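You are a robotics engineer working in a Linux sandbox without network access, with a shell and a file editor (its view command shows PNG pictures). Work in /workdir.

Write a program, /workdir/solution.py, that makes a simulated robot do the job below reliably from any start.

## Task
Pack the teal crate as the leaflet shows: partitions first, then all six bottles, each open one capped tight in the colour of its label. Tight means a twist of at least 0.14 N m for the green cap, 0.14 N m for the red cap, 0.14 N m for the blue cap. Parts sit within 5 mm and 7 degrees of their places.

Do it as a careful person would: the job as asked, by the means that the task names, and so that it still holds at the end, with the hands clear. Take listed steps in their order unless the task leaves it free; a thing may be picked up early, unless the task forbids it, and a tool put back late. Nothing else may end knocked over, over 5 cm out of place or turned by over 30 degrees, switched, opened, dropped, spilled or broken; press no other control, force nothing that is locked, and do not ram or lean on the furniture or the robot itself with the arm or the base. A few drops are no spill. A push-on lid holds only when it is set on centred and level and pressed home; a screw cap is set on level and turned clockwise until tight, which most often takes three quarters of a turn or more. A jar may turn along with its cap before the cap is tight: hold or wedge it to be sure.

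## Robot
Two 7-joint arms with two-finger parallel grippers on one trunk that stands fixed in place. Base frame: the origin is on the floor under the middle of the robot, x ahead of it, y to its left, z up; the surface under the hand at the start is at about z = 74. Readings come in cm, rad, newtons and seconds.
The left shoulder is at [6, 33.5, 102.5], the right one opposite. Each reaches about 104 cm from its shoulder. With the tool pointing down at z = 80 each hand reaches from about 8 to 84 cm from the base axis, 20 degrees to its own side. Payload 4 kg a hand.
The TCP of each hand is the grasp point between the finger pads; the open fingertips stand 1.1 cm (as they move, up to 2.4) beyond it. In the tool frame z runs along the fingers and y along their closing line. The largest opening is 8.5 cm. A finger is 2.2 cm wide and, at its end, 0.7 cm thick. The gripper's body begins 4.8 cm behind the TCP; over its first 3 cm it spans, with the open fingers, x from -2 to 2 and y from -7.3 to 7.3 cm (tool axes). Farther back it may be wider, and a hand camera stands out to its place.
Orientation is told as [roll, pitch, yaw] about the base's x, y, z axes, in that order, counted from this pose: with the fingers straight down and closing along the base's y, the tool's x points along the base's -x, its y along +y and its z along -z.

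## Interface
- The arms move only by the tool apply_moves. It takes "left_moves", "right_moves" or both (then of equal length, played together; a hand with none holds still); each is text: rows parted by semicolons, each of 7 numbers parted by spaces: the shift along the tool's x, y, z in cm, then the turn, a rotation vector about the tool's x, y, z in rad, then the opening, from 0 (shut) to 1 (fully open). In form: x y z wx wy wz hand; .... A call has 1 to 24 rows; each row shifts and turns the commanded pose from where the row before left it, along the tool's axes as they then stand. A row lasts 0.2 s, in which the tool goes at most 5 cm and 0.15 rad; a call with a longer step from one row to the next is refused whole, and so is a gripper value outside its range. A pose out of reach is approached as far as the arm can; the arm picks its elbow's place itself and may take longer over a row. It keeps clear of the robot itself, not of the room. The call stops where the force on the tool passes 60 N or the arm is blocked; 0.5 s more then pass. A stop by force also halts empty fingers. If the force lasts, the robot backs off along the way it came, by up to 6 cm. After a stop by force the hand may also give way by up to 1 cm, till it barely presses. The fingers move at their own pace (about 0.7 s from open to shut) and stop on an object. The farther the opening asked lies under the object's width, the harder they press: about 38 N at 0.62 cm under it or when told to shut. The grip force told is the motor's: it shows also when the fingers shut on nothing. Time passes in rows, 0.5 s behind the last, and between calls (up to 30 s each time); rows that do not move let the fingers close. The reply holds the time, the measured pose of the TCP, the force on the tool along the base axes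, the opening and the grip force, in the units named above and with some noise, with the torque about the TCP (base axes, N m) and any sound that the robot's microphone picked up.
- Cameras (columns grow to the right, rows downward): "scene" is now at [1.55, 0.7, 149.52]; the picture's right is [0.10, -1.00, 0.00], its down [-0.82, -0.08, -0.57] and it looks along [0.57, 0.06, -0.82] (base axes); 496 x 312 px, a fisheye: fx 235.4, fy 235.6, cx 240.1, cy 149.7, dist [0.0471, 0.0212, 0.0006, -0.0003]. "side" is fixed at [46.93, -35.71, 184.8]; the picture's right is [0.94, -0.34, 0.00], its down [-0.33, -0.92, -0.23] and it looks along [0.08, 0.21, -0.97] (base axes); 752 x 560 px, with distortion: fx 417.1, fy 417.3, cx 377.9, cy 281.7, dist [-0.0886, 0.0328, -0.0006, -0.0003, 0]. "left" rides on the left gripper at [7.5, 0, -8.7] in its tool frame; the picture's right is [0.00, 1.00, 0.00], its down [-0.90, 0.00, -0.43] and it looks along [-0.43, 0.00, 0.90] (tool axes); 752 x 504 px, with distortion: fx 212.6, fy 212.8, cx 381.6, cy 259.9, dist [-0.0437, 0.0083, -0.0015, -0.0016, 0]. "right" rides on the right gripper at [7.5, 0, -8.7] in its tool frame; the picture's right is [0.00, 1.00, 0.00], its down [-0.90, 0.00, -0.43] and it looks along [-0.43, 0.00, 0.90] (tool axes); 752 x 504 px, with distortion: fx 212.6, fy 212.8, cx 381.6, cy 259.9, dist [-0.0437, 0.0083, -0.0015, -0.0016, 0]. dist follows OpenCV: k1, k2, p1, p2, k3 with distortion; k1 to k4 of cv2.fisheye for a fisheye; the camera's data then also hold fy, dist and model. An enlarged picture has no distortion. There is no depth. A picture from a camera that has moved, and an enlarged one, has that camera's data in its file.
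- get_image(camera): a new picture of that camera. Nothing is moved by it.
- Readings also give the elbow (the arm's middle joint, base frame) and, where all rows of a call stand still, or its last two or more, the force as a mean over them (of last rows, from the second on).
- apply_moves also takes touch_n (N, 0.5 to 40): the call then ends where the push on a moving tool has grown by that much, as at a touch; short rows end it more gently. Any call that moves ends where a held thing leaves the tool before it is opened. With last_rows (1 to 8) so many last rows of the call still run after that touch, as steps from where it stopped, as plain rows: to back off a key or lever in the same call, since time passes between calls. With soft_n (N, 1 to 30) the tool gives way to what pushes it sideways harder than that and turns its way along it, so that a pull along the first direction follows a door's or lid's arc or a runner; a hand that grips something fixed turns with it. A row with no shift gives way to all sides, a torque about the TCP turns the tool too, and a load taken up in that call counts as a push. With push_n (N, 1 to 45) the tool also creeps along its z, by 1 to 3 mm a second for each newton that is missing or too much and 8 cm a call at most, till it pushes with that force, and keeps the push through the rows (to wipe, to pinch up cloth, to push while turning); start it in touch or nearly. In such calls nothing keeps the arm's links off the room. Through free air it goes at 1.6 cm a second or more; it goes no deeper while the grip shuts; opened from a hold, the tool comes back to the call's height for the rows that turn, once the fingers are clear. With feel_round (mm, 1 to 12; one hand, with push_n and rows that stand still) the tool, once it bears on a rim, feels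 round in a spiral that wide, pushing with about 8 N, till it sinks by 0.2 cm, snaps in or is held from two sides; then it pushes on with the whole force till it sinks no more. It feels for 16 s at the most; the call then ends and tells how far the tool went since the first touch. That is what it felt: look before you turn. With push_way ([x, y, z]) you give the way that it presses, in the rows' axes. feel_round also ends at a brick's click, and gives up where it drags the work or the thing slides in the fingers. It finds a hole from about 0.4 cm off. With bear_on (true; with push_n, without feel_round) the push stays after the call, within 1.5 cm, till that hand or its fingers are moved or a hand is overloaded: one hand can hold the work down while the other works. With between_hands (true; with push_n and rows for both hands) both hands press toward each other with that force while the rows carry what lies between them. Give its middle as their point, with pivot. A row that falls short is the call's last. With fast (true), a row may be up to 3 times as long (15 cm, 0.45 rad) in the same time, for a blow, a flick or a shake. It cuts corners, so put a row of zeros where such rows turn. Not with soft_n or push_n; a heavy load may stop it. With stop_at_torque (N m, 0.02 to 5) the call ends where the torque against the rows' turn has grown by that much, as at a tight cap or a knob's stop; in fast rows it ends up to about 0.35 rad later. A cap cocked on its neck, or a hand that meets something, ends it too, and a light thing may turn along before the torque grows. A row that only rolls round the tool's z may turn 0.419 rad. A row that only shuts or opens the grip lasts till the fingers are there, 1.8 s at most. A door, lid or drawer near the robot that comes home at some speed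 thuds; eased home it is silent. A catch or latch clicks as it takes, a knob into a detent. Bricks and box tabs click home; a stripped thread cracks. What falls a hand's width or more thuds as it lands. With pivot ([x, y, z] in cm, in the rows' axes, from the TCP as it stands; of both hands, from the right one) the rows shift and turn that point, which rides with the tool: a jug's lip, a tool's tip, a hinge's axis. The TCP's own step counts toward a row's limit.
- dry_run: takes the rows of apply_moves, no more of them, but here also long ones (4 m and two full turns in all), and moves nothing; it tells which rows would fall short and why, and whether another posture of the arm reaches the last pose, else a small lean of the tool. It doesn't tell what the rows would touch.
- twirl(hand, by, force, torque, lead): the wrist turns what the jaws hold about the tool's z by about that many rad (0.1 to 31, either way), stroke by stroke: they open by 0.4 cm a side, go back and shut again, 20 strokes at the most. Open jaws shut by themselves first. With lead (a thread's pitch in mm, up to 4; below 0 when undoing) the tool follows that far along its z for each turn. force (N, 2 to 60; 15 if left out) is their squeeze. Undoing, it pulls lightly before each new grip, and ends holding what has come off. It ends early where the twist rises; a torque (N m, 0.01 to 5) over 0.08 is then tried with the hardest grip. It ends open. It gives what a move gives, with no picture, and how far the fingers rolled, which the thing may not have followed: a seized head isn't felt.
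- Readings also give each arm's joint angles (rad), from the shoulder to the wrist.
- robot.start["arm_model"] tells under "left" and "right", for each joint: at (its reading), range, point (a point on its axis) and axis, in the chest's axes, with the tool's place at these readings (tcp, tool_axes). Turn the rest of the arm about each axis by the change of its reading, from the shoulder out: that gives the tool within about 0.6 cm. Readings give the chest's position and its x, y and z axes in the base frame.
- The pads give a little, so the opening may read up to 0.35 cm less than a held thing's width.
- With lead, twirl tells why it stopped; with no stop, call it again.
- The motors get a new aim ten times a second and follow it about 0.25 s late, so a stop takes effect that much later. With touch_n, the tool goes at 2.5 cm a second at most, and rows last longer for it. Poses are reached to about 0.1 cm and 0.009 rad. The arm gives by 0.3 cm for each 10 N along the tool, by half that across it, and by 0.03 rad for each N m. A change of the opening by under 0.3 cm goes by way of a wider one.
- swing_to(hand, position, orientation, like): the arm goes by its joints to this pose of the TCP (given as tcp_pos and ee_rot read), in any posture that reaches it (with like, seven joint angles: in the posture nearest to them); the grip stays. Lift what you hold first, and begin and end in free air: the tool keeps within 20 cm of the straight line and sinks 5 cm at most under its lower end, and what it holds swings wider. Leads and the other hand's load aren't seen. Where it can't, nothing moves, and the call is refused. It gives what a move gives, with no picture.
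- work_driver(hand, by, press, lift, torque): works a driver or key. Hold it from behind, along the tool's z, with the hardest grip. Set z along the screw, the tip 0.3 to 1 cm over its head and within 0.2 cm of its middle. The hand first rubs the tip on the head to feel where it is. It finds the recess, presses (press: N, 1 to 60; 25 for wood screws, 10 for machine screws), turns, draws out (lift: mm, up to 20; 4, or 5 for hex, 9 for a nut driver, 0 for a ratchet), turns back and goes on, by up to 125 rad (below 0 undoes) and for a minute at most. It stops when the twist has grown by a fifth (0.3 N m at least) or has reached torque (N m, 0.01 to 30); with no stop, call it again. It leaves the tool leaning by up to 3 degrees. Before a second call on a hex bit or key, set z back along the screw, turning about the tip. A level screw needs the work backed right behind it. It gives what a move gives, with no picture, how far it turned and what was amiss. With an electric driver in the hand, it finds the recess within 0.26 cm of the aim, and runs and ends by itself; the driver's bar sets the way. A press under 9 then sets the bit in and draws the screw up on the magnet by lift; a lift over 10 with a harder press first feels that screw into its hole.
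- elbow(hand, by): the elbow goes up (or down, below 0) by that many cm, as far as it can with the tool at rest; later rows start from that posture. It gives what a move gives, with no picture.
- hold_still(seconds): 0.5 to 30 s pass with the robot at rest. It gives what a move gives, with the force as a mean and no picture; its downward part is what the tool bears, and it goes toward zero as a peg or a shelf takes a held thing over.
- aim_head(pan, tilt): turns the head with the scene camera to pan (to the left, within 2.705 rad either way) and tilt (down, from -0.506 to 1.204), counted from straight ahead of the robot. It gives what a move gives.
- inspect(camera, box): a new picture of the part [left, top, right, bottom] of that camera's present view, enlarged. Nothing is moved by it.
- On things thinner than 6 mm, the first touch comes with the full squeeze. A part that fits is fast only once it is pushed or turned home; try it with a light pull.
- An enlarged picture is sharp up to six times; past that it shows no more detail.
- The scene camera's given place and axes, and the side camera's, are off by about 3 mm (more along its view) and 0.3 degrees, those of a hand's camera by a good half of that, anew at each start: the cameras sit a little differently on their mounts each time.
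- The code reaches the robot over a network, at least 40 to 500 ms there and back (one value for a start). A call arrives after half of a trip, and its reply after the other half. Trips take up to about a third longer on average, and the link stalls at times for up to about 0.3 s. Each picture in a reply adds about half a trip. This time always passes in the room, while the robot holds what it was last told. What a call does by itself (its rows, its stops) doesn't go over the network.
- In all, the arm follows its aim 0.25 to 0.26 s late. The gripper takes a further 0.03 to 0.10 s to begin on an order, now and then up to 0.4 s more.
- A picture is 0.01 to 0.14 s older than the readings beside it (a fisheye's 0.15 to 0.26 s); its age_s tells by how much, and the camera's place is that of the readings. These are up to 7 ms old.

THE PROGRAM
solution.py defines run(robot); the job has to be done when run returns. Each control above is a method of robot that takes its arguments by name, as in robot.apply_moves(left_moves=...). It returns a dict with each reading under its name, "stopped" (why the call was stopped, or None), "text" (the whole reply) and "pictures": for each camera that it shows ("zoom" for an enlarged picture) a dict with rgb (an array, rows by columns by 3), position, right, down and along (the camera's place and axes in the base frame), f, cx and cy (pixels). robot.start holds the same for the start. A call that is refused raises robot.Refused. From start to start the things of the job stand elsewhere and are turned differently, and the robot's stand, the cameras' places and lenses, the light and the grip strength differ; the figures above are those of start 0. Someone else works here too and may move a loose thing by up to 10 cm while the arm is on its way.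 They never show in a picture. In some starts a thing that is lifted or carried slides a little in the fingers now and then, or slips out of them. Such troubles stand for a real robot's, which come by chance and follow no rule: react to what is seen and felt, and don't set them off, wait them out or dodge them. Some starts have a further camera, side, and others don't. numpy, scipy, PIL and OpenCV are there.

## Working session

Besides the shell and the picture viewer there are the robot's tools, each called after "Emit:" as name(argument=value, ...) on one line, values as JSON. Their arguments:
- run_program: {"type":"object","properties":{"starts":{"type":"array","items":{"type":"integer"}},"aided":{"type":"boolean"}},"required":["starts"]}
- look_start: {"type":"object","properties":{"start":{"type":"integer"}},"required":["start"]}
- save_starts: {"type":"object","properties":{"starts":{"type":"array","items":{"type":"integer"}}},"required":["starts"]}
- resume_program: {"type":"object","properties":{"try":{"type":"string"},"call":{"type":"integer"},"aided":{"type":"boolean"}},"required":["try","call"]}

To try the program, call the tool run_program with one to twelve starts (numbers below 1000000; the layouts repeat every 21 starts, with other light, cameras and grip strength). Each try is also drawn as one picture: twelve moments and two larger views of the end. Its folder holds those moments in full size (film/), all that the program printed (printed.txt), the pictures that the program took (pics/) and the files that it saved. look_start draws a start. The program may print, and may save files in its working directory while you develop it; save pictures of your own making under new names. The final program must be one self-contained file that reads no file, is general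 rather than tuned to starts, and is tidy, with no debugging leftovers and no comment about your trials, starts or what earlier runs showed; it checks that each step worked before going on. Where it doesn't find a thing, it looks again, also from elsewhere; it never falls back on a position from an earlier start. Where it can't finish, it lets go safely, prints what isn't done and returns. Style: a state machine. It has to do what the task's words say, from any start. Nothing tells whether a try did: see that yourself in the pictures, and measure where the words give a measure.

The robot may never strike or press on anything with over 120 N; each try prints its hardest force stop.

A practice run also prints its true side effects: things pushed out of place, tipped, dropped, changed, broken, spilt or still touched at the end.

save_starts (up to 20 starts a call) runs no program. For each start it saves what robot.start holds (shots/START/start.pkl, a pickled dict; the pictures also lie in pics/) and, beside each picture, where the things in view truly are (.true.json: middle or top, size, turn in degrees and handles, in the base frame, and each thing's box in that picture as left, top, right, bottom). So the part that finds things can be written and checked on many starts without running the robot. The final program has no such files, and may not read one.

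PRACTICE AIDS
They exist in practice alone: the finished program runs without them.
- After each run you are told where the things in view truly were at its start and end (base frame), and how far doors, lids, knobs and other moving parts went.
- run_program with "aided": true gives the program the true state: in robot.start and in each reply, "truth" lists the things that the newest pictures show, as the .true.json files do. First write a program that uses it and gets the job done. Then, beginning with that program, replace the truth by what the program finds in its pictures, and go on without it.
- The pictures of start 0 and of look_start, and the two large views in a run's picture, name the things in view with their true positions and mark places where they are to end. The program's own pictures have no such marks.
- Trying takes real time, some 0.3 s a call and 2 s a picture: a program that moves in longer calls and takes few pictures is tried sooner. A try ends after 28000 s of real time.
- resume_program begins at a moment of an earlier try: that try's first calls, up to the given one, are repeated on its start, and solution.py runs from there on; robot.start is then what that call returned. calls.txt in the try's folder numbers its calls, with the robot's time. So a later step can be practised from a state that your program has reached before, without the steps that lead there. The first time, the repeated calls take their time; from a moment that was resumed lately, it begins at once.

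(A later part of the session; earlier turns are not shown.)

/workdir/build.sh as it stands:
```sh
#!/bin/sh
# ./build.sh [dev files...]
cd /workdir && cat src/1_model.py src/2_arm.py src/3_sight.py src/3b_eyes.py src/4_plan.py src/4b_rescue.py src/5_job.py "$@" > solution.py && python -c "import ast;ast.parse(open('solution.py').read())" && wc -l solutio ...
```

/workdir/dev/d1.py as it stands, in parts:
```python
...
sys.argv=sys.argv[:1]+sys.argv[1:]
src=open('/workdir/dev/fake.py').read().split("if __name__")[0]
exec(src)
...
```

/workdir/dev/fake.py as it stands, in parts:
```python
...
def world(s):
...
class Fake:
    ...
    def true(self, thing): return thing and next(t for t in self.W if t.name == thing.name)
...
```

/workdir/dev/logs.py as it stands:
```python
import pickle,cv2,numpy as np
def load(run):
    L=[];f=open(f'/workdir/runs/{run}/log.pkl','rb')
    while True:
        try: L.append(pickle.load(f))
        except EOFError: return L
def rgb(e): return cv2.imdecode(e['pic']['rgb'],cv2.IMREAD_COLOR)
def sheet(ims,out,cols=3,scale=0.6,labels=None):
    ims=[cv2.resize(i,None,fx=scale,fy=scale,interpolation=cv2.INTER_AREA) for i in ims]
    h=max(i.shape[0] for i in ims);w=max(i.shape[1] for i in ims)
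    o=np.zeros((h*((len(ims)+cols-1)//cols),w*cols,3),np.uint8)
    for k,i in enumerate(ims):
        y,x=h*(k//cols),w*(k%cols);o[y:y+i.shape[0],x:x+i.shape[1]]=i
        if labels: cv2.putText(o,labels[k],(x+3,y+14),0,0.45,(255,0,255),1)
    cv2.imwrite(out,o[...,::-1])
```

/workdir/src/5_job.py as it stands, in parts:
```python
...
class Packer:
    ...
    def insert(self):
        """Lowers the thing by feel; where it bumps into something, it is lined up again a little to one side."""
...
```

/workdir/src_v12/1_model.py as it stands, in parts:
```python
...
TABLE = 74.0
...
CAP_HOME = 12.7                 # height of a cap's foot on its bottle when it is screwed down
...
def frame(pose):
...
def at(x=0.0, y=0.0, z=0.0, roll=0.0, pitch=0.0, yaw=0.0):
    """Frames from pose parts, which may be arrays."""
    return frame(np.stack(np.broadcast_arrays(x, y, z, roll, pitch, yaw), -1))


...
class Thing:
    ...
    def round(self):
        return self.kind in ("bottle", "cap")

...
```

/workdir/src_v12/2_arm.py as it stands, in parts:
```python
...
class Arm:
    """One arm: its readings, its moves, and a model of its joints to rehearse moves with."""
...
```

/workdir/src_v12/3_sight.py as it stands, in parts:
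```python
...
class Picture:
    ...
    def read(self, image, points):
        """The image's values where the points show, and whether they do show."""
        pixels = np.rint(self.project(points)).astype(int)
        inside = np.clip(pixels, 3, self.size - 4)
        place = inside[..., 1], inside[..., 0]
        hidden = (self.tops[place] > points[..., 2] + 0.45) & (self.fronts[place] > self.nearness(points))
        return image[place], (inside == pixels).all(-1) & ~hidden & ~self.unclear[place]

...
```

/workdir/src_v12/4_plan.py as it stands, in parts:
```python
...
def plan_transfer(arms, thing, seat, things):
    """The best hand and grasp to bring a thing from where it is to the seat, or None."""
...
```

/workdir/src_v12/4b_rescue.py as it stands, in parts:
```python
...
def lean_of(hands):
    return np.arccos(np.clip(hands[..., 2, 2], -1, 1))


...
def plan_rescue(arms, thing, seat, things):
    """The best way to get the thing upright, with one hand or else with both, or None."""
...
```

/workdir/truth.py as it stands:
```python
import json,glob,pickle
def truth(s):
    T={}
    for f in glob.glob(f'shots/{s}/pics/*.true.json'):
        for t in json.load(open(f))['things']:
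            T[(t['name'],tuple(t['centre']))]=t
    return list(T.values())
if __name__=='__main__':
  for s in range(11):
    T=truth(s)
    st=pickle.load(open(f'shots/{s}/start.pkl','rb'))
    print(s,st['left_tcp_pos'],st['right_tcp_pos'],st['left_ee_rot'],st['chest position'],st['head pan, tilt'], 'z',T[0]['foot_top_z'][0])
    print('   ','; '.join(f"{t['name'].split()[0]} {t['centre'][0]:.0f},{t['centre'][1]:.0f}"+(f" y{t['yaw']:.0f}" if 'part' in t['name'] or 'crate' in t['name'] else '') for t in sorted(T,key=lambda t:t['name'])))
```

```bash
cd /workdir && ./build.sh && md5sum solution.py tmp/final_037.py && for s in 300 301; do echo == $s; sed -n '/CLUNG/,$p' runs/038_start$s/log.txt | grep -v "see#\|     \.\.\|move done" | cut -c1-130 | head -70; done
```

```text
2360 solution.py
8ef961c2f770dedc71ca6c71bc00fb50  solution.py
8ef961c2f770dedc71ca6c71bc00fb50  tmp/final_037.py
== 300
   CLUNG green cap
  741.0 c498 release [green cap] real 848
   TRUE MOVE vinegar bottle [[61.7, -4.1, 81.5]] -> [59.2, -5.3, 86.0] tilt 30 yaw 57.0
   TROUBLE it does not show in its place
  741.8 c502 recover [green cap] real 853
  753.0 c509 look_in_crate [green cap] real 868
  767.0 c515 choose_part [green cap] real 880
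  767.0 c515 find_fallen [green cap] real 880
  795.1 c526 choose_part [green cap] real 907
  795.1 c526 approach [green cap] real 907
  817.0 c530 grasp [green cap] real 923
  828.5 c539 lift_fallen [green cap] real 932
  832.3 c541 land [green cap] real 938
   stop: 545 stopped in row 19 (left hand): the force on the tool changed by as much as was asked; the commanded pose now lies on 
   move stopped off [ 0.04 -0.12  9.84 -0.   -0.   -0.  ] F [-0.3  0.2  1.2] T [0.01 0.04 0.  ] w 3.16
  859.1 c550 find_fallen [vinegar bottle] real 963
   TRUE MOVE soy sauce bottle [[55.9, -5.8, 81.7]] -> [56.8, -5.8, 81.5] tilt 0 yaw -9.0
   TRUE MOVE green cap [[56.2, -6.4, 91.6]] -> [49.9, 13.6, 87.5] tilt 0 yaw -157.0
  862.8 c555 choose_part [vinegar bottle] real 970
  862.8 c555 approach [vinegar bottle] real 970
  868.3 c559 grasp [vinegar bottle] real 978
  878.1 c566 lift [vinegar bottle] real 987
   inhand#217 vs plan [-0.15  0.01 -0.1 ] 1.0 w 3.13 plan: err [-0.04  0.02  0.03] seen: err [-0.06  0.04  0.13]
  881.4 c569 carry [vinegar bottle] real 992
   TRUE MOVE green cap [[49.9, 13.6, 87.5]] -> [49.9, 13.6, 90.5] tilt 0 yaw -157.0
   inhand#218 vs plan [-0.11  0.01 -0.1 ] 0.8 w 3.13 plan: err [0.01 0.04 0.02] seen: err [0.01 0.06 0.12]
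  884.4 c573 carry [vinegar bottle] real 999
   TRUE MOVE green cap [[49.9, 13.6, 90.5]] -> [57.3, 5.4, 90.5] tilt 0 yaw -157.0
   inhand#221 vs plan [-0.1   0.01 -0.09] 0.7 w 3.13 plan: err [-0.11  0.09  0.02] seen: err [-0.11  0.1   0.11]
  888.3 c577 line_up [vinegar bottle] real 1007
   TRUE MOVE green cap [[57.3, 5.4, 90.5]] -> [61.6, -4.2, 98.4] tilt 0 yaw -157.0
   inhand#224 vs plan [-0.15 -0.   -0.09] 0.9 w 3.13 plan: err [0.03 0.03 0.13] seen: err [-0.    0.05  0.22]
  888.3 c579 insert [vinegar bottle] real 1010
   stop: 585 stopped in row 21 (right hand): the force on the tool changed by as much as was asked; the commanded pose now lies on
   move stopped off [-0.02 -0.07  0.64  0.    0.   -0.  ] F [ 0.1 -0.1  1.6] T [-0.01  0.03  0.01] w 3.13
  903.1 c585 release [vinegar bottle] real 1026
   TRUE MOVE green cap [[61.6, -4.2, 98.4]] -> [61.6, -4.3, 88.0] tilt 0 yaw -157.0
  909.2 c592 choose_part [vinegar bottle] real 1033
  909.2 c592 approach [red cap] real 1033
  921.0 c596 grasp [red cap] real 1045
  931.8 c603 lift [red cap] real 1053
   inhand#232 vs plan [ 0.02  0.   -0.14] 0.2 w 3.13 plan: err [ 0.03 -0.02 -0.01] seen: err [ 0.   -0.02  0.13]
  934.7 c606 carry [red cap] real 1057
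   inhand#233 vs plan [ 0.02  0.01 -0.14] 0.1 w 3.13 plan: err [0.06 0.03 0.02] seen: err [0.04 0.03 0.16]
  938.3 c610 carry [red cap] real 1063
   inhand#236 vs plan [ 0.02  0.01 -0.14] 0.1 w 3.13 plan: err [-0.    0.02 -0.06] seen: err [-0.03  0.02  0.08]
  943.4 c614 line_up [red cap] real 1072
   inhand#239 vs plan [ 0.02  0.   -0.13] 0.0 w 3.13 plan: err [-0.04 -0.07 -0.06] seen: err [-0.07 -0.07  0.07]
   mouth#241 moved [0.51 0.18 0.  ] err [-0.02  0.05  0.  ]
  948.1 c619 insert [red cap] real 1081
   stop: 626 stopped in row 13 (right hand): the force on the tool changed by as much as was asked; the commanded pose now lies on
   move stopped off [0.08 0.07 0.69 0.   0.   0.  ] F [-0.7 -0.3  1.4] T [0.   0.06 0.02] w 3.13
  957.8 c626 screw [red cap] real 1091
 1024.1 c656 release [red cap] real 1175
 1030.6 c663 choose_part [red cap] real 1184
 1030.6 c663 approach [blue cap] real 1184
 1035.1 c667 grasp [blue cap] real 1192
 1046.1 c674 lift [blue cap] real 1200
   inhand#248 vs plan [ 0.05  0.   -0.16] 0.2 w 3.16 plan: err [ 0.   -0.02 -0.03] seen: err [-0.06 -0.01  0.13]
 1049.1 c677 carry [blue cap] real 1204
   inhand#249 vs plan [ 0.05  0.01 -0.15] 0.1 w 3.16 plan: err [ 0.08 -0.    0.06] seen: err [0.03 0.01 0.2 ]
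 1055.0 c681 line_up [blue cap] real 1214
   inhand#252 vs plan [ 0.05  0.01 -0.15] -0.1 w 3.16 plan: err [ 0.03  0.03 -0.04] seen: err [-0.02  0.04  0.11]
   mouth#254 moved [-0.06  0.03  0.  ] err [0.05 0.05 0.  ]
 1059.6 c686 insert [blue cap] real 1223
   stop: 693 stopped in row 14 (right hand): the force on the tool changed by as much as was asked; the commanded pose now lies on
   move stopped off [ 0.06 -0.04  0.63  0.    0.    0.  ] F [-0.7 -0.5  0.2] T [-0.02  0.02  0.02] w 3.16
 1069.0 c693 screw [blue cap] real 1232
 1132.9 c719 release [blue cap] real 1308
 1139.5 c726 choose_part [blue cap] real 1317
== 301
   CLUNG blue cap
 1020.2 c648 release [blue cap] real 1156
 1021.0 c651 choose_part [blue cap] real 1159
 1021.0 c651 hold_bottle [green cap] real 1159
 1051.7 c667 take_cap [green cap] real 1182
 1064.3 c675 tighten [green cap] real 1200
   twist [0.01 0.02 0.02] [0.2 1.  0.3] 4.16 [0.] 1.83
   twist [-0.01 -0.01 -0.04] [0.  0.4 0.7] 4.16 [0.1] 1.83
   twist [-0.04 -0.02 -0.02] [ 0.1  0.5 -0.1] 4.16 [0.] 1.83
   twist [ 0.03 -0.03  0.  ] [ 0.3 -0.2  0.4] 4.16 [0.1] 1.83
   twist [0.04 0.   0.15] [-0.3 -0.4  0.6] 3.12 [12.9] 1.74
   twist [ 0.01 -0.02  0.22] [-0.8 -0.4  0.1] 3.12 [12.6] 1.64
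   twist [ 0.02 -0.01  0.22] [ 0.9  0.4 -0.1] 3.15 [12.7] 1.54
   twist [-0.1   0.    0.13] [-1.8 -2.4  0.3] 3.15 [13.] 1.43
   twist [ 0.04 -0.02  0.08] [-0.3  0.3 -0.4] 3.14 [12.2] 1.34
   twist [ 0.01 -0.06  0.18] [ 0.4 -1.1  0.1] 3.14 [11.7] 1.24
   twist [0.   0.   0.22] [-0.2 -0.5 -0.4] 3.14 [11.7] 1.14
   twist [0.01 0.01 0.  ] [ 0.   0.6 -0.6] 3.93 [0.] 1.83
   twist [0.   0.01 0.  ] [ 0.  -1.1  0. ] 3.93 [0.] 1.83
   twist [ 0.01 -0.01  0.02] [0.7 0.  0.7] 3.93 [0.] 1.83
   twist [-0.01 -0.1   0.16] [-0.1 -0.5 -0.1] 3.12 [15.4] 1.74
   twist [-0.01 -0.03  0.21] [ 1.5 -0.9  0.2] 3.12 [13.8] 1.64
   twist [0.01 0.   0.32] [0.6 1.8 0.4] 3.12 [15.4] 1.54
   twist [-0.04  0.    0.16] [ 1.3 -1.7  1.1] 3.16 [14.8] 1.43
   twist [0.04 0.02 0.21] [1.6 0.7 0.7] 3.16 [15.1] 1.34
   twist [-0.02 -0.02  0.2 ] [ 1.4 -0.4 -0.5] 3.11 [14.6] 1.24
   twist [ 0.05 -0.1   0.3 ] [ 0.7  0.6 -0.4] 3.11 [13.9] 1.14
   twist [0.02 0.03 0.02] [-0.3 -0.3  0.1] 3.97 [0.1] 1.82
   twist [-0.02 -0.02  0.  ] [ 0.1 -0.2 -0.5] 3.97 [0.] 1.84
   twist [ 0.   -0.01 -0.01] [-0.3 -0.1 -0.2] 3.97 [0.1] 1.84
   twist [0.07 0.03 0.14] [-1.1  1.1  0. ] 3.13 [15.4] 1.74
   twist [-0.03  0.07  0.23] [-1.3 -1.2 -1.1] 3.13 [13.9] 1.64
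   twist [0.04 0.01 0.27] [-1.6  0.3  1.3] 3.13 [14.4] 1.55
 1126.2 c734 let_go [green cap] real 1288
 1141.6 c744 choose_part [green cap] real 1308
 1141.6 c744 hold_bottle [red cap] real 1308
 1160.7 c760 take_cap [red cap] real 1325
 1170.9 c766 tighten [red cap] real 1339
   twist [-0.03  0.   -0.01] [-0.1 -0.4  0.1] 4.14 [0.1] 2.1
   twist [-0.02  0.01 -0.01] [0.5 0.2 0.1] 4.14 [0.1] 2.1
   twist [0.01 0.01 0.16] [0.  0.  1.3] 3.1 [11.9] 2.0
   twist [0.01 0.01 0.16] [-0.8  0.2  0.3] 3.1 [11.2] 1.9
   twist [-0.06  0.    0.2 ] [-0.3 -0.8 -0.5] 3.1 [11.8] 1.8
   twist [-0.03 -0.03  0.24] [-0.3 -0.6 -0.8] 3.1 [11.5] 1.7
   twist [-0.04 -0.03  0.18] [-1.5 -0.2 -1.3] 3.1 [11.1] 1.6
   twist [-0.07  0.    0.19] [-2.5 -1.6 -0.9] 3.15 [12.4] 1.5
   twist [0.02 0.04 0.18] [-2.4 -0.6 -0.2] 3.15 [12.2] 1.4
   twist [-0.04  0.05  0.15] [-1.2 -1.2  0. ] 3.15 [11.3] 1.3
   twist [-0.04  0.05  0.3 ] [-2.3 -0.5  0.4] 3.15 [11.7] 1.2
   twist [-0.01  0.06  0.21] [-3.   0.2  0.3] 3.17 [12.] 1.1
   twist [-0.02 -0.03 -0.04] [0.4 0.7 0.4] 3.88 [0.1] 2.09
   twist [0.   0.02 0.01] [ 0.2 -0.3  0.5] 3.88 [0.] 2.09
   twist [-0.01 -0.01  0.01] [-1.  -0.1  0.4] 3.88 [0.2] 2.09
   twist [-0.02  0.03  0.3 ] [-1.1 -0.1  0.7] 3.18 [15.8] 2.0
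 1207.6 c800 let_go [red cap] real 1391
 1222.2 c810 choose_part [red cap] real 1408
 1222.2 c810 hold_bottle [blue cap] real 1408
 1256.4 c833 take_cap [blue cap] real 1435
 1268.3 c841 tighten [blue cap] real 1451
   twist [ 0.01 -0.01  0.03] [-0.1 -0.5 -0.2] 4.18 [0.] 3.4
   twist [ 0.   -0.04  0.02] [-0.5 -0.1  0. ] 4.18 [0.] 3.4
   twist [-0.02  0.03 -0.02] [ 0.2 -0.6 -0.7] 4.18 [0.] 3.4
   twist [0.01 0.   0.12] [-0.4 -0.8  2.7] 3.11 [12.6] 3.31
   twist [0.03 0.02 0.16] [ 0.7 -0.4  0.5] 3.11 [12.3] 3.21
   twist [ 0.02 -0.04  0.23] [ 0.4 -1.3 -0.6] 3.11 [12.1] 3.11
   twist [0.   0.   0.25] [0.1 0.1 0. ] 3.11 [12.4] 3.01
   twist [0.   0.04 0.25] [ 0.1 -0.1  0. ] 3.11 [12.4] 2.91
   twist [ 0.   -0.11  0.21] [ 2.7 -0.7  0.3] 3.15 [13.] 2.81
   twist [ 0.01 -0.04  0.15] [-0.9  0.5  0.5] 3.15 [13.6] 2.7
   twist [-0.03 -0.01 -0.04] [-0.4  0.5  0.5] 3.86 [0.1] 3.4
```

Emit:
save_starts(starts=[11,12,13,14,15,16,17,18,19,20])

```text
shots/11: start.pkl, pics/000_scene.true.json, pics/000_right.true.json, pics/000_left.true.json, pics/000_side.true.json
shots/12: start.pkl, pics/000_scene.true.json, pics/000_right.true.json, pics/000_left.true.json, pics/000_side.true.json
shots/13: start.pkl, pics/000_scene.true.json, pics/000_right.true.json, pics/000_left.true.json, pics/000_side.true.json
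shots/14: start.pkl, pics/000_scene.true.json, pics/000_right.true.json, pics/000_left.true.json, pics/000_side.true.json
shots/15: start.pkl, pics/000_scene.true.json, pics/000_right.true.json, pics/000_left.true.json, pics/000_side.true.json
shots/16: start.pkl, pics/000_scene.true.json, pics/000_right.true.json, pics/000_left.true.json, pics/000_side.true.json
shots/17: start.pkl, pics/000_scene.true.json, pics/000_right.true.json, pics/000_left.true.json, pics/000_side.true.json
shots/18: start.pkl, pics/000_scene.true.json, pics/000_right.true.json, pics/000_left.true.json, pics/000_side.true.json
shots/19: start.pkl, pics/000_scene.true.json, pics/000_right.true.json, pics/000_left.true.json, pics/000_side.true.json
shots/20: start.pkl, pics/000_scene.true.json, pics/000_right.true.json, pics/000_left.true.json, pics/000_side.true.json
```

```bash
cd /workdir && ls shots | tr '\n' ' '; ls shots/15 shots/15/pics; head -c 900 shots/15/pics/*scene*.true.json; ls dev; grep -n "WORKSPACE" src/*.py
```

```text
0 1 10 11 12 13 14 15 16 17 18 19 2 20 21 22 23 24 25 26 27 28 29 3 30 31 4 42 43 44 45 46 47 48 49 5 50 6 7 8 9 shots/15:
pics
start.pkl

shots/15/pics:
000_left.json
000_left.png
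000_left.true.json
000_right.json
000_right.png
000_right.true.json
000_scene.json
000_scene.png
000_scene.true.json
000_side.json
000_side.png
000_side.true.json
{"time_s": 0.0, "things": [{"name": "refill crate", "centre": [68.7, 3.4, 77.4], "size": [19.0, 11.4, 6.8], "yaw": -84.0, "tilt": 0, "foot_top_z": [74.0, 80.8], "box": [218, 96, 267, 128]}, {"name": "long partition", "centre": [72.7, 26.1, 77.6], "size": [15.6, 0.3, 6.0], "yaw": -87.0, "tilt": 0, "foot_top_z": [74.6, 80.6], "box": [172, 97, 209, 106]}, {"name": "short partition", "centre": [65.0, 27.7, 77.6], "size": [10.2, 0.3, 6.0], "yaw": -87.0, "tilt": 0, "foot_top_z": [74.6, 80.6], "box": [170, 110, 196, 119]}, {"name": "short partition", "centre": [69.0, 23.9, 77.6], "size": [10.2, 0.3, 6.0], "yaw": -87.0, "tilt": 0, "foot_top_z": [74.6, 80.6], "box": [181, 104, 207, 113]}, {"name": "ketchup bottle", "centre": [48.2, 24.2, 81.2], "size": [4.6, 4.6, 14.3], "yaw": 10.0, "tilt": 0, "foot_top_z": [74.0, 88.3], "box": [173, 128, 191, 159]}, {"name": "fish sauce bottle", "centre": [53.3,aided_eyes.py
b_close.py
b_close2.py
b_crate.py
b_fallen.py
b_rescue.py
b_shove.py
b_survey.py
base0.py
callpics.py
centre_all.py
collect.py
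colstat.py
d1.py
dims.py
dims2.py
drop.py
drop_data.py
drop_modes.py
drop_plates.py
drop_real.py
drop_some.py
fake.py
inh.py
kin_test.py
logs.py
mk_close.py
mk_fallen.py
mk_survey.py
mont.py
moves.py
rect.py
resc.sh
s1.py
s2.py
s3.py
screws.py
sheet.py
show.sh
sub.py
t2.py
t3.py
t4.py
t5.py
t6.py
t7.py
t8.py
t_kin.py
t_plan.py
tags.py
tol.py
twists.py
two.sh
v1.py
v10.py
v2.py
v3.py
v4.py
v5.py
v6.py
v7.py
v8.py
v9.py
vis.py
w.py
watch.py
x_cling.py
x_screw.py
x_squeeze.py
x_swing.py
src/3b_eyes.py:20:WORKSPACE = (38, 94), (-64, 58)
src/3b_eyes.py:27:        xs, ys = (np.arange(*span, step) for span in WORKSPACE)
src/3b_eyes.py:92:    def overview(self, camera, ys=WORKSPACE[1]):
src/3b_eyes.py:93:        return self.picture(camera, grid(np.linspace(*WORKSPACE[0], 5), np.linspace(*ys, 7), (TABLE, CLEAR)))
src/3b_eyes.py:96:        return [self.overview("scene", ys) for ys in ((WORKSPACE[1][0], 6), (-10, WORKSPACE[1][1]))]
src/5_job.py:462:        everywhere = grid(*(np.arange(*span, 1.3) for span in (*WORKSPACE, (TABLE + 0.4, CLEAR))))
```

```bash
cd /workdir && python - <<'E'
import json,glob,numpy as np
for s in range(21):
    T={}
    for f in glob.glob(f'shots/{s}/pics/*.true.json'):
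        for t in json.load(open(f))['things']: T[t['name']]=t
    R=[(n,t['centre']) for n,t in T.items() if 'cap' in n or 'bottle' in n]
    P=np.array([c for n,c in R]); L=T.get('leaflet')
    sh=np.minimum(np.hypot(P[:,0]-6,P[:,1]-33.5),np.hypot(P[:,0]-6,P[:,1]+33.5))
    print(s,len(R),'x',P[:,0].min(),P[:,0].max(),'y',P[:,1].min(),P[:,1].max(),'far from shoulder',sh.max().round(1),R[sh.argmax()][0],'leaflet',L and (L['centre'][:2],L['yaw']), [n for n in T if not any(k in n for k in('cap','bottle','partition','leaflet','crate'))])
E
cat dev/b_survey.py; cat dev/mk_survey.py | head -40
```

```text
0 9 x 49.7 84.9 y -50.3 41.1 far from shoulder 78.9 vinegar bottle leaflet None []
1 9 x 47.7 74.4 y -29.2 48.7 far from shoulder 71.6 red cap leaflet None []
2 9 x 46.3 79.5 y -53.6 37.9 far from shoulder 73.7 blue cap leaflet None []
3 9 x 49.6 76.2 y -56.9 28.9 far from shoulder 74.0 blue cap leaflet None []
4 9 x 47.5 71.9 y -45.8 39.5 far from shoulder 67.0 green cap leaflet None []
5 9 x 42.9 73.4 y -32.9 45.2 far from shoulder 70.0 cooking oil bottle leaflet None []
6 9 x 52.3 77.8 y -49.7 34.2 far from shoulder 72.0 cooking oil bottle leaflet None []
7 9 x 47.7 78.2 y -43.7 34.8 far from shoulder 72.4 soy sauce bottle leaflet None []
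8 9 x 49.5 74.6 y -39.1 34.8 far from shoulder 69.8 cooking oil bottle leaflet None []
9 9 x 43.5 74.0 y -48.3 18.7 far from shoulder 70.1 cooking oil bottle leaflet None []
10 9 x 45.7 70.3 y -34.7 48.6 far from shoulder 66.4 cooking oil bottle leaflet None []
11 9 x 54.8 79.6 y -42.0 41.5 far from shoulder 78.3 vinegar bottle leaflet None []
12 9 x 53.0 79.6 y -57.5 31.0 far from shoulder 75.4 soy sauce bottle leaflet None []
13 9 x 50.9 74.3 y -56.2 28.4 far from shoulder 69.3 cooking oil bottle leaflet None []
14 9 x 48.8 80.6 y -56.7 27.5 far from shoulder 76.6 vinegar bottle leaflet None []
15 9 x 47.9 93.5 y -38.5 44.7 far from shoulder 88.5 green cap leaflet None []
16 9 x 51.2 83.2 y -37.2 29.5 far from shoulder 78.0 blue cap leaflet None []
17 9 x 47.1 74.7 y -45.0 30.5 far from shoulder 70.1 blue cap leaflet None []
18 9 x 47.6 88.8 y -44.5 35.1 far from shoulder 83.5 blue cap leaflet None []
19 9 x 42.2 79.1 y -50.8 28.5 far from shoulder 73.9 cooking oil bottle leaflet None []
20 9 x 46.1 79.7 y -46.5 42.7 far from shoulder 75.5 vinegar bottle leaflet None []
import sys;sys.path.insert(0,'/workdir/dev')
from w import *
E=pickle.load(open('/workdir/tmp/survey.pkl','rb'))
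class O(Eyes):
    def __init__(s,T): s.things=list(T.values())
    def accept(s,thing,seen,least): s.seen=seen;return Eyes.accept(s,thing,seen,least)
for run,L in E[int(sys.argv[1])::2]:
    T=things_of(L[0]);o=O(T);P=[picture(e) for e in L];row=[]
    for th in T.values():
        if th.round: th.frame=None
    for th in T.values():
        if not th.round: continue
        F=true_of(L[-1],th,np.zeros(3));fr=places(th)
        o.find(th,P,fr[norm(fr[:,:3,3]-F[:3,3])>5],collections.defaultdict(lambda:9));wrong=o.seen.score if norm(o.seen.frame[:3,3]-F[:3,3])>1 else 0
        o.find(th,P,fr);err=norm(o.seen.frame[:3,3]-F[:3,3])
        row.append(f"{th.name[:3]} {100*o.seen.score:2.0f}/{100*wrong:2.0f}{'!' if err>0.5 else ' '}")
    print(run[-9:],' '.join(row),flush=True)
import sys;sys.path.insert(0,'/workdir/dev')
from w import *
out=[]
for d in sorted(glob.glob('/workdir/runs/01[89]_*'))+sorted(glob.glob('/workdir/runs/02*')):
    run=os.path.basename(d)
    if not os.path.exists(d+'/log.pkl'): continue
    L=[e for e in logs.load(run) if e['tag']=='choose_side'][:4]
    if len(L)==4 and L[-1]['truth']: out.append((run,L))
print(len(out));pickle.dump(out,open('/workdir/tmp/survey.pkl','wb'))
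```

View /workdir/shots/15/pics/000_side.png

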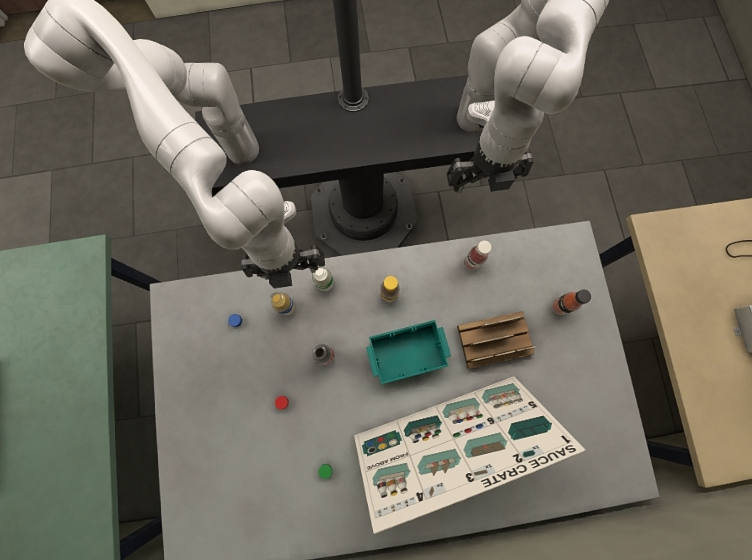

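```bash
cd /workdir && cat dev/w.py | head -60; cat dev/fake.py | head -40; python - <<'E'
import json,glob,numpy as np,cv2
d=json.load(open('shots/15/pics/000_side.json'))
print(d)
def back(px):
    K=np.array([[d.get('fx',d.get('f')),0,d['cx']],[0,d['fy'],d['cy']],[0,0,1]])
    u=cv2.undistortPoints(np.float64(px)[None,None],K,np.array(d['dist']))[0,0]
    r=np.array(d['right'])*u[0]+np.array(d['down'])*u[1]+np.array(d['along']);p=np.array(d['position'])
    return (p+r*(74-p[2])/r[2]).round(1)
for px in [(150,283),(591,221),(658,497),(163,555),(108,235),(629,215)]: print(px,back(px))
E
```

```text
"""Offline access to the pictures logged by watch.py."""
import sys;sys.path.insert(0,'/workdir/dev');sys.path.insert(0,'/workdir')
import logs,time,copy,pickle,collections,glob,os
exec(''.join(open(f'/workdir/src/{f}.py').read() for f in('1_model','2_arm','3_sight','3b_eyes','4_plan','4b_rescue')))
np.set_printoptions(precision=2,suppress=True,linewidth=170)
TRUE_NAME={"crate":"refill crate","first short partition":"short partition","second short partition":"short partition"}
def things_of(e):
    T=[Thing('leaflet','leaflet','paper'),Thing('crate','crate','teal')]+parts_list()+[Thing('partition holder','holder','wood')]
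    D={t.name:t for t in T}
    for t in T: t.frame,b,t.capped=e['belief'][t.name][:3];t.base=b and D[b]
    return D
def true_item(e,thing,near=None):
    c=[t for t in e['seen'] if t['name']==TRUE_NAME.get(thing.name,thing.name)]
    near=thing.position if near is None else near
    return min(c,key=lambda t:norm(np.subtract(t['centre'],near)))
def true_of(e,thing,near=None):
    t=true_item(e,thing,near)
    F=at(*t['centre'][:2],t['centre'][2]-t['size'][2]/2,yaw=np.radians(t['yaw']))
    if thing.kind in('bottle','cap'): F=at(*F[:3,3])
    elif thing.frame is not None and F[:3,0]@thing.frame[:3,0]<0: F=F@at(yaw=np.pi)
    if abs(F[2,3]-74)<0.08: F[2,3]=74
    return F
def picture(e):
    d=dict(e['pic']);d['rgb']=logs.rgb(e)
    p=Picture(d,e['cam'],e['solids']);p.raw=d['rgb'];p.rgb/=e['table'];return p
def mask(pics,T,thing):
    o=Eyes.__new__(Eyes);o.things=list(T.values());o.mask(pics,thing)
def draw(p,pieces,F,col=(255,0,255),im=None,r=10):
    im=p.raw.copy() if im is None else im
    P,o,c=p.contour(pieces,F)
    for u in p.project(carried(F,P)): cv2.circle(im,(int(u[0]*16),int(u[1]*16)),r,col,-1,cv2.LINE_AA,4)
    return im
"""Kinematic stand-in for the robot with perfect eyes: checks the flow and the planner."""
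import sys, pickle, time, copy, traceback, os
sys.path.insert(0, '/workdir')
exec(''.join(open(f'/workdir/src/{f}.py').read() for f in ('1_model', '2_arm', '3_sight', '3b_eyes', '4_plan', '4b_rescue', '5_job')))
from truth import truth
np.set_printoptions(precision=2, suppress=True, linewidth=170)
VERB = int(os.environ.get('V', 0))

def world(s):
    T = truth(s); parts = parts_list()
    crate = Thing('crate', 'crate', 'teal'); holder = Thing('partition holder', 'holder', 'wood'); leaf = Thing('leaflet', 'leaflet', 'paper')
    fr = lambda t: at(*t['centre'][:2], t['foot_top_z'][0], yaw=np.radians(t['yaw']))
    g = lambda n: [t for t in T if t['name'] == n]
    crate.frame = fr(g('refill crate')[0]); holder.frame = fr(g('partition holder')[0])
    sh = sorted(g('short partition'), key=lambda t: t['centre'][0])
    for p in parts:
        p.frame = fr(sh.pop(0) if 'short' in p.name else g(p.name)[0])
        if p.round: p.frame = at(*p.position)
    return [leaf, crate] + parts + [holder]

def random_world(seed):
    r = np.random.default_rng(seed); parts = parts_list()
    crate = Thing('crate', 'crate', 'teal', frame=at(r.uniform(54, 70), r.uniform(-23, 5), 74, yaw=r.uniform(0, TURN)))
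    holder = Thing('partition holder', 'holder', 'wood', frame=at(r.uniform(63, 78), r.uniform(17, 36), 74, yaw=r.uniform(0, TURN)))
    leaf = Thing('leaflet', 'leaflet', 'paper')
    for p, y in zip(parts[:3], r.permutation(GROOVES)): p.frame = holder.frame @ at(r.uniform(-1, 1) * (8.0 - p.length / 2), y, GROOVE_FLOOR)
    placed = [crate, holder]
    for p in parts[3:]:
        while True:
            xy = (r.uniform(43, 85), r.uniform(-55, 49)) if p.kind == 'bottle' else (r.uniform(44, 80), r.uniform(-57, 4))
            if min(norm(np.subtract(xy, (6, s * 33.5))) for s in (1, -1)) > (80 if p.kind == 'bottle' else 78): continue
            if all(norm(q.position[:2] - xy) > 8 if q.round else norm(q.skin()[:, :2] - xy).min() > 5.5 for q in placed): break
        p.frame = at(*xy, 74); placed.append(p)
    return [leaf, crate] + parts + [holder]

class Fake:
    class Refused(Exception): pass
    def __init__(self, s, W):
        self.start = pickle.load(open(f'/workdir/shots/{s}/start.pkl', 'rb')); self.W = W
        self.A = {h: Arm(None, h, dict(self.start)) for h in ('left', 'right')}
{'position': [75.13, -4.85, 185.34], 'right': [0.1497, 0.9887, 0.0], 'down': [0.9635, -0.1459, -0.2244], 'along': [-0.2219, 0.0336, -0.9745], 'f': 442.2, 'cx': 377.9, 'cy': 281.7, 'fy': 442.5, 'dist': [-0.0886, 0.0328, -0.0006, -0.0003, 0], 'model': 'radial', 'age_s': 0.015}
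(150, 283) [ 41.1 -60.5  74. ]
(591, 221) [41.7 59.  74. ]
(658, 497) [113.   58.2  74. ]
(163, 555) [107.5 -60.9  74. ]
(108, 235) [ 25.8 -72.   74. ]
(629, 215) [41.5 70.3 74. ]
```

```bash
cd /workdir && sed -n 40,140p dev/fake.py
```

```text
        self.A = {h: Arm(None, h, dict(self.start)) for h in ('left', 'right')}
        self.q = {h: a.joints for h, a in self.A.items()}; self.F = {h: frame(a.pose) for h, a in self.A.items()}
        self.w = {h: 8.5 for h in self.A}; self.held = {h: None for h in self.A}; self.t = 0; self.calls = 0; self.warned = set(); self.twist = 0
        self.slips = {}; self.lifted = 0
    def reply(self, stopped=None):
        self.calls += 1; r = dict(stopped=stopped, time_s=round(self.t, 1))
        for h in self.A:
            p = pose_of(self.F[h])
            r.update({f'{h}_tcp_pos': p[:3], f'{h}_ee_rot': p[3:], f'{h}_grip_width': self.w[h], f'{h}_joint angles': self.q[h], f'{h}_torque': [0, 0, self.twist], f'{h}_ft_force': [0, 0, 0]})
        return r
    def warn(self, *k):
        if k[:3] not in self.warned: self.warned.add(k[:3]); print('   WARN', *k, 't', round(self.t), STATE[0])
    def check(self, h):
        held = self.held[h] and self.held[h][0]
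        for t in self.W:
            if t.frame is None or t is held: continue
            if clearance(pose_of(self.F[h])[None], self.w[h], t.skin())[0] < -0.15 and not any(o and o[0] is t for o in self.held.values()): self.warn('hand hits', h, t.name, pose_of(self.F[h]), self.w[h])
            if held and not self.held[h][2] and t.kind not in ('plate',) and not (held.kind == 'plate' and t.kind in ('holder', 'crate')) and t is not self.true(held.bottle):
                if norm(held.skin()[:, None] - t.skin()).min() < 0.35 and not (norm((held.position - self.W[1].position)[:2]) < 7): self.warn('load hits', held.name, t.name, held.position)
    def true(self, thing): return thing and next(t for t in self.W if t.name == thing.name)
    def floor(self, t):
        if t.kind == 'cap' and any(b.kind == 'bottle' and norm((b.position - t.position)[:2]) < 1 for b in self.W): return 74.5 + 13.1
        for b, z in ((self.W[1], 74.5), (self.W[-1], 74.6)):
            l = carried(np.linalg.inv(b.frame), t.position[None])[0]
            if abs(l[0]) < 8 and abs(l[1]) < 5.3: return z
        return 74.0
    def fingers(self, h, opening):
        held = self.held[h]
        if held and opening < held[3]: return
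        if held:
            self.held[h] = None; t = held[0]
            if not held[2] and t.position[2] > self.floor(t) + 0.4: self.warn('let go high', t.name, round(t.position[2] - self.floor(t), 1))
        self.w[h] = opening
        for t in self.W:
            if t.kind not in ('plate', 'bottle', 'cap'): continue
            l = carried(np.linalg.inv(t.frame) @ self.F[h], np.array([[0, 0, -1.4]]))[0]
            if t.kind == 'plate': ok = abs(l[1]) < 0.5 and abs(l[0]) < t.length / 2 and 3 < l[2] < 6.2
            elif t.kind == 'cap': ok = norm(l[:2]) < 1.0 and 0 < l[2] < 2.2
            else: ok = norm(l[:2]) < 1.0 and 10 < l[2] < 14.5 and not any(c.kind == 'cap' and norm(c.position - t.position - (0, 0, 13)) < 1 and l[2] > 12 for c in self.W)
            side = t.kind == 'bottle' and l[2] < 12
            width = 3.4 if side else t.width
            if ok and opening < width:
                self.w[h] = width; fixed = side or t.kind == 'cap' and t.position[2] > 86
                self.held[h] = (t, np.linalg.inv(self.F[h]) @ t.frame, fixed, width); self.lifted = self.t
    def apply_moves(self, left_moves=None, right_moves=None, touch_n=None, push_n=None, push_way=None):
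        h = 'left' if left_moves else 'right'; a = self.A[h]
        rows = np.array([[float(v) for v in r.split()] for r in (left_moves or right_moves).split(';')])
        if len(rows) > 24 or norm(rows[:, :3]).max() > 5 or norm(rows[:, 3:6]).max() > 0.15 or rows[:, 6].max() > 1 or rows[:, 6].min() < 0: raise self.Refused(str(rows))
        self.t += 0.9
        for r in rows:
            S = np.eye(4); S[:3, 3] = r[:3] * a.TO_TOOL; S[:3, :3] = Rotation.from_rotvec(r[3:6] * a.TO_TOOL).as_matrix()
            G = self.F[h] @ S; q = self.q[h][None]
            for _ in range(4): q, miss = a.follow(q, G[None])
            room = np.minimum(q[0] - a.limits[:, 0], a.limits[:, 1] - q[0])
            if miss[0] > 0.3 or room.min() < 0: self.warn('cannot follow', h, STATE[0], pose_of(G), miss, room)
            self.q[h], self.F[h] = q[0], G; self.t += 0.2 if not touch_n else max(0.2, norm(r[:3]) / 2.5)
            self.fingers(h, r[6] * 8.5); held = self.held[h]
            if held and not held[2]:
                t = held[0]; t.frame = G @ held[1]
                if t.position[2] < self.floor(t) - 0.02:
                    if not touch_n: self.warn('presses', t.name, STATE[0], t.position)
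                    self.F[h] = at(z=self.floor(t) - t.position[2]) @ G; t.frame = self.F[h] @ held[1]
                    if t.kind == 'cap' and t.position[2] > 86: self.held[h] = (t, held[1], True, held[3]); t.frame = at(*t.position[:2], 87.2)
                    return self.reply('touch')
                if self.slips.get(t.name) and t.position[2] > self.floor(t) + 2 and self.t > self.lifted + self.slips[t.name][0]:
                    self.slips[t.name].pop(0); self.held[h] = None; self.w[h] = 0; print('   SLIP', t.name, t.position)
                    t.frame = at(*t.position[:2], self.floor(t), yaw=pose_of(t.frame)[5]); return self.reply('left the tool')
            self.twist = self.twist + 0.1 if STATE[0] == 'tighten' and held else 0
            self.check(h)
        return self.reply()
    def swing_to(self, hand, position, orientation, like):
        a = self.A[hand]; G = frame([*position, *orientation]); q = np.array(like)[None]
        for _ in range(8): q, miss = a.follow(q, G[None])
        if miss[0] > 0.3: raise self.Refused('no posture')
        self.t += 1 + 2.5 * abs(q[0] - self.q[hand]).max()
        other = 'left' if hand == 'right' else 'right'
        for qq in np.linspace(self.q[hand], q[0], 12):
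            self.F[hand] = a.chain(qq[None])[0][0]; self.check(hand)
            if norm(a.links(qq)[:, None] - self.A[other].links(self.q[other])).min() < 11: self.warn('arms close', hand, STATE[0])
        self.q[hand], self.F[hand] = q[0], G
        return self.reply()
    def hold_still(self, seconds): self.t += seconds + 0.4; return self.reply()
    def aim_head(self, **k): return self.reply()
    def get_image(self, camera): return dict(self.reply(), pictures=self.start['pictures'])

STATE = ['']
class Eyes(Eyes):
    shots = 0
    def picture(self, camera, points): self.box(camera, points); self.robot.t += 0.6; self.shots += 1; return None
    def mask(self, pictures, thing): pass
    def calibrate_hand(self, *a): pass
    def calibrate_head(self, *a): pass
    def see(self, thing, reach):
        t = self.robot.true(thing)
        if t.frame is None or thing.frame is not None and norm(t.position - thing.position) > reach: return False
        F = at(*t.position) if t.round else t.frame
        if not t.round and thing.frame is not None and F[:3, 0] @ thing.frame[:3, 0] < 0: F = F @ at(yaw=np.pi)
        self.put(thing, F); return True
    def find(self, thing, pictures, frames, least=None):
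        t = self.robot.true(thing)
        return t.frame is not None and norm(frames[:, :3, 3] - t.position).min() < 2 and self.see(thing, 999)
```

```bash
cd /workdir && cat > dev/b_reach.py <<'E'
import sys,pickle;sys.path.insert(0,'/workdir')
src=open('/workdir/dev/fake.py').read();exec(src[:src.index('class Fake')])
st=pickle.load(open('/workdir/shots/15/start.pkl','rb'));arms=[Arm(None,h,dict(st)) for h in('left','right')]
W=world(15);crate=W[1];kind=sys.argv[1]
th=next(t for t in W if t.name=={'cap':'green cap','bottle':'vinegar bottle'}[kind])
for t in W[2:-1]:
    if t.kind=='cap' or t is th: t.frame=None
    else: t.frame,t.base=crate.frame@t.seat,crate
seat=at(*th.bottle.position)@at(z=CAP_HOME) if th.bottle else crate.frame@th.seat
for xy in [(86,-30),(90,-30),(93,-30),(96,-30),(99,-30),(102,-30),(105,-30),(60,-66),(80,-66),(45,-66),(36,-30),(38,-10),(38,-50),(60,62),(45,62)]:
    th.frame=at(*xy,TABLE);p=plan_transfer(arms,th,seat,W);r=None if p else plan_rescue(arms,th,seat,W)
    print(kind,xy,'direct %.1f lean %.0f'%(p.cost,np.degrees(lean_of(p.hold))) if p else 'rescue %.1f lean %.0f %s'%(r.cost,np.degrees(lean_of(r.pick.hold)),bool(r.giving)) if r else 'NONE',flush=True)
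E
(python dev/b_reach.py cap > tmp/rc.txt 2>&1 & python dev/b_reach.py bottle > tmp/rb.txt 2>&1; wait); cat tmp/rc.txt tmp/rb.txt
```

```text
cap (86, -30) direct 2.1 lean 16
cap (90, -30) direct 2.4 lean 24
cap (93, -30) direct 2.9 lean 32
cap (96, -30) direct 5.1 lean 32
cap (99, -30) rescue 5.5 lean 45 False
cap (102, -30) rescue 6.2 lean 45 False
cap (105, -30) NONE
cap (60, -66) direct 1.9 lean 16
cap (80, -66) direct 2.3 lean 24
cap (45, -66) direct 1.8 lean 16
cap (36, -30) direct 1.0 lean 0
cap (38, -10) direct 1.0 lean 0
cap (38, -50) direct 1.8 lean 16
cap (60, 62) direct 1.0 lean 0
cap (45, 62) direct 1.0 lean 0
bottle (86, -30) direct 1.1 lean 26
bottle (90, -30) direct 1.7 lean 34
bottle (93, -30) direct 2.5 lean 42
bottle (96, -30) direct 2.8 lean 42
bottle (99, -30) rescue 3.7 lean 45 False
bottle (102, -30) rescue 6.1 lean 60 False
bottle (105, -30) rescue 6.2 lean 60 False
bottle (60, -66) direct 0.3 lean 10
bottle (80, -66) direct 1.1 lean 26
bottle (45, -66) direct 0.3 lean 10
bottle (36, -30) direct 0.2 lean 10
bottle (38, -10) direct 0.1 lean 0
bottle (38, -50) direct 0.3 lean 10
bottle (60, 62) direct 0.1 lean 0
bottle (45, 62) direct 0.1 lean 0
```

```bash
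cd /workdir && (timeout 280 python dev/b_survey.py 0 > tmp/sv_old.txt 2>&1 &  sleep 8; sed -i 's/^WORKSPACE = (38, 94), (-64, 58)/WORKSPACE = (38, 104), (-64, 58)/' src/3b_eyes.py; timeout 280 python dev/b_survey.py 0 > tmp/sv_new.txt 2>&1; wait); wc -l tmp/sv_*.txt; diff tmp/sv_old.txt tmp/sv_new.txt | head -40; echo; cat tmp/sv_new.txt | head -30
```

```text
   8 tmp/sv_new.txt
   8 tmp/sv_old.txt
  16 total
1c1
< 18_start0 ket 43/ 9  fis 57/ 5  chi 47/ 5  vin 35/11  soy 48/ 3  coo 43/ 4  gre 63/ 0  red 72/ 3  blu 65/ 0 
---
> 18_start0 ket 43/ 9  fis 57/ 5  chi 47/ 5  vin 35/10  soy 48/ 3  coo 43/ 4  gre 63/ 0  red 72/ 3  blu 65/ 0 
3c3
< 9_start63 ket 37/ 9  fis 60/ 4  chi 50/ 4  vin 36/12  soy 47/ 4  coo 50/ 5  gre 74/ 5  red 71/11  blu 66/ 5 
---
> 9_start63 ket 37/ 9  fis 60/ 4  chi 50/ 4  vin 36/ 9  soy 47/ 4  coo 50/ 5  gre 74/ 5  red 71/11  blu 66/ 5 
7,8c7,8
< 9_start71 ket 43/ 4  fis 44/ 2  chi 31/ 2  vin 25/ 8  soy 41/ 2  coo 44/ 4  gre 50/ 2  red 59/ 2  blu 72/ 2 
< 9_start73 ket 36/ 4  fis 51/ 4  chi 45/ 4  vin 32/ 6  soy 39/ 3  coo 44/ 4  gre 60/ 5  red 59/ 3  blu 78/ 5 
---
> 9_start71 ket 43/ 4  fis 44/ 2  chi 31/ 2  vin 25/ 6  soy 41/ 2  coo 44/ 4  gre 50/ 2  red 59/ 2  blu 72/ 2 
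> 9_start73 ket 36/ 4  fis 51/ 4  chi 45/ 3  vin 32/ 8  soy 39/ 3  coo 44/ 4  gre 60/ 5  red 59/ 3  blu 78/ 5 

18_start0 ket 43/ 9  fis 57/ 5  chi 47/ 5  vin 35/10  soy 48/ 3  coo 43/ 4  gre 63/ 0  red 72/ 3  blu 65/ 0 
18_start3 ket 49/10  fis 49/ 2  chi 39/ 5  vin 25/ 4  soy 38/ 3  coo 46/ 4  gre 83/ 1  red 76/ 1  blu 74/ 1 
9_start63 ket 37/ 9  fis 60/ 4  chi 50/ 4  vin 36/ 9  soy 47/ 4  coo 50/ 5  gre 74/ 5  red 71/11  blu 66/ 5 
9_start65 ket 43/23  fis 51/ 3  chi 41/ 3  vin 28/ 7  soy 45/ 4  coo 45/ 4  gre 63/ 3  red 54/ 3  blu 62/ 3 
9_start67 ket 40/10  fis 54/ 4  chi 44/ 3  vin 26/ 6  soy 35/ 3  coo 47/ 4  gre 60/ 2  red 53/ 2  blu 71/ 2 
9_start69 ket 32/ 9  fis 53/ 2  chi 36/ 4  vin 35/ 5  soy 44/ 4  coo 43/ 4  gre 84/ 3  red 76/ 3  blu 79/ 3 
9_start71 ket 43/ 4  fis 44/ 2  chi 31/ 2  vin 25/ 6  soy 41/ 2  coo 44/ 4  gre 50/ 2  red 59/ 2  blu 72/ 2 
9_start73 ket 36/ 4  fis 51/ 4  chi 45/ 3  vin 32/ 8  soy 39/ 3  coo 44/ 4  gre 60/ 5  red 59/ 3  blu 78/ 5 
```

```bash
cd /workdir && cat dev/callpics.py; ls runs/037_start11/pics | wc -l; ls runs/037_start11/pics | head -5; awk '$2>520 && $2<900' runs/037_start11/calls.txt | awk '{printf "%s:%s:%s ", $1,int($2),substr($4,1,2); if (NF>4) print $0}' | cut -c1-3000
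```

```text
"""callpics.py run out cols scale call... : sheet of the zoom pictures of these calls"""
import sys,glob,cv2
sys.path.insert(0,'/workdir/dev');import logs
def table(run):
    calls=[int(l.split()[0]) for l in open(f'/workdir/runs/{run}/calls.txt') if l.split()[3]=='inspect']
    return dict(zip(calls,sorted(glob.glob(f'/workdir/runs/{run}/pics/*_zoom.png'),key=lambda f:int(f.split('/')[-1].split('_')[0]))))
if __name__=='__main__':
    T=table(sys.argv[1]);c=[int(a) for a in sys.argv[5:]]
    logs.sheet([cv2.imread(T[k])[...,::-1] for k in c],sys.argv[2],int(sys.argv[3]),float(sys.argv[4]),[str(k) for k in c])
624
000_left.json
000_left.png
000_right.json
000_right.png
000_scene.json
345:520:ap 346:520:ap 347:521:ap 348:525:sw 349:525:in 350:525:in 351:525:in 352:525:in 353:529:in 354:529:in 355:529:in 356:530:in 357:533:sw 358:534:in 359:534:in 360:534:in 361:535:ap 362:536:in 363:536:ap 364:540:ap 365:540:ap 366:542:ho 367:543:ap 368:544:ho 369:544:in 370:546:ap 371:546:in 372:546:in 373:546:in 374:549:ap 375:549:in 376:549:in 377:549:in 378:552:ap 379:552:in 380:553:in 381:554:ap 382:556:ap 383:557:ap 384:558:ho 385:562:ap 386:567:ap 387:568:ap 388:570:ap 389:571:ap 390:572:ap 391:573:ap 392:573:in 393:573:in 394:576:sw 395:577:in 396:577:in 397:577:in 398:578:ap 399:578:in 400:579:ap 401:582:ap 402:583:ap 403:584:ho 404:585:ap 405:586:ho 406:587:ap 407:588:ho 408:589:ap 409:591:ho 410:591:in 411:593:ap 412:593:in 413:593:in 414:593:in 415:596:ap 416:596:in 417:596:in 418:597:in 419:600:ap 420:600:in 421:600:in 422:600:in 423:603:ap 424:605:ap 425:606:ap 426:609:sw 427:609:in 428:610:in 429:610:in 430:610:in 431:622:sw 432:623:ap 433:623:in 434:623:in 435:624:in 436:633:sw 437:633:in 438:633:in 439:633:in 440:633:in 441:645:sw 442:645:in 443:645:in 444:646:in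 445:647:ap 446:647:in 447:648:ap 448:651:ap 449:652:ap 450:653:ho 451:654:ap 452:655:ho 453:656:ap 454:657:ho 455:657:in 456:659:ap 457:659:in 458:660:in 459:660:in 460:662:ap 461:662:in 462:662:in 463:663:ap 464:665:ap 465:666:ap 466:667:ho 467:668:ap 468:669:ho 469:670:ap 470:671:ho 471:673:ap 472:674:ap 473:674:in 474:674:in 475:675:ap 476:676:ap 477:676:ap 478:678:ho 479:678:ap 480:679:ho 481:680:ap 482:681:ho 483:682:ap 484:684:ap 485:685:ap 486:685:in 487:685:in 488:686:ap 489:688:ap 490:688:ap 491:689:in 492:689:in 493:690:ap 494:690:ap 495:691:ap 496:692:ho 497:693:ap 498:694:ho 499:697:ap 500:698:ap 501:698:in 502:698:in 503:699:ap 504:701:ap 505:701:ap 506:701:in 507:702:in 508:703:ap 509:703:ap 510:704:ap 511:705:ho 512:708:ap 513:709:ap 514:709:in 515:709:in 516:710:ap 517:711:ap 518:712:ap 519:713:ho 520:714:ap 521:715:ho 522:717:ap 523:718:ap 524:718:in 525:719:in 526:720:ap 527:721:ap 528:721:ap 529:723:ho 530:723:ap 531:724:ho 532:727:ap 533:728:ap 534:730:ap 535:732:sw 536:734:ap 537:738:ap 538:742:ap 539:743:ap 540:745:ap 541:746:ap 542:748:ap 543:749:ap 544:749:ap 545:760:sw 546:760:in 547:760:in 548:761:in 549:761:in 550:764:in 551:764:in 552:765:in 553:765:in 554:769:sw 555:769:in 556:769:in 557:770:in 558:771:ap 559:771:in 560:772:ap 561:775:ap 562:776:ap 563:777:ho 564:778:ap 565:779:ho 566:780:ap 567:781:ho 568:782:ap 569:783:ap 570:784:ho 571:784:in 572:786:ap 573:787:in 574:787:in 575:787:in 576:790:ap 577:790:in 578:790:in 579:791:ap 580:793:ap 581:793:ap 582:794:ho 583:795:ap 584:796:ho 585:797:ap 586:798:ho 587:802:ap 588:807:ap 589:808:ap 590:810:ap 591:811:ap 592:812:ap 593:813:ap 594:813:in 595:813:in 596:816:sw 597:816:in 598:816:in 599:817:in 600:819:ap 601:819:in 602:820:ap 603:823:ap 604:824:ap 605:825:ho 606:826:ap 607:827:ho 608:827:in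 609:829:ap 610:829:in 611:829:in 612:829:in 613:833:ap 614:833:in 615:833:in 616:835:ap 617:835:
```

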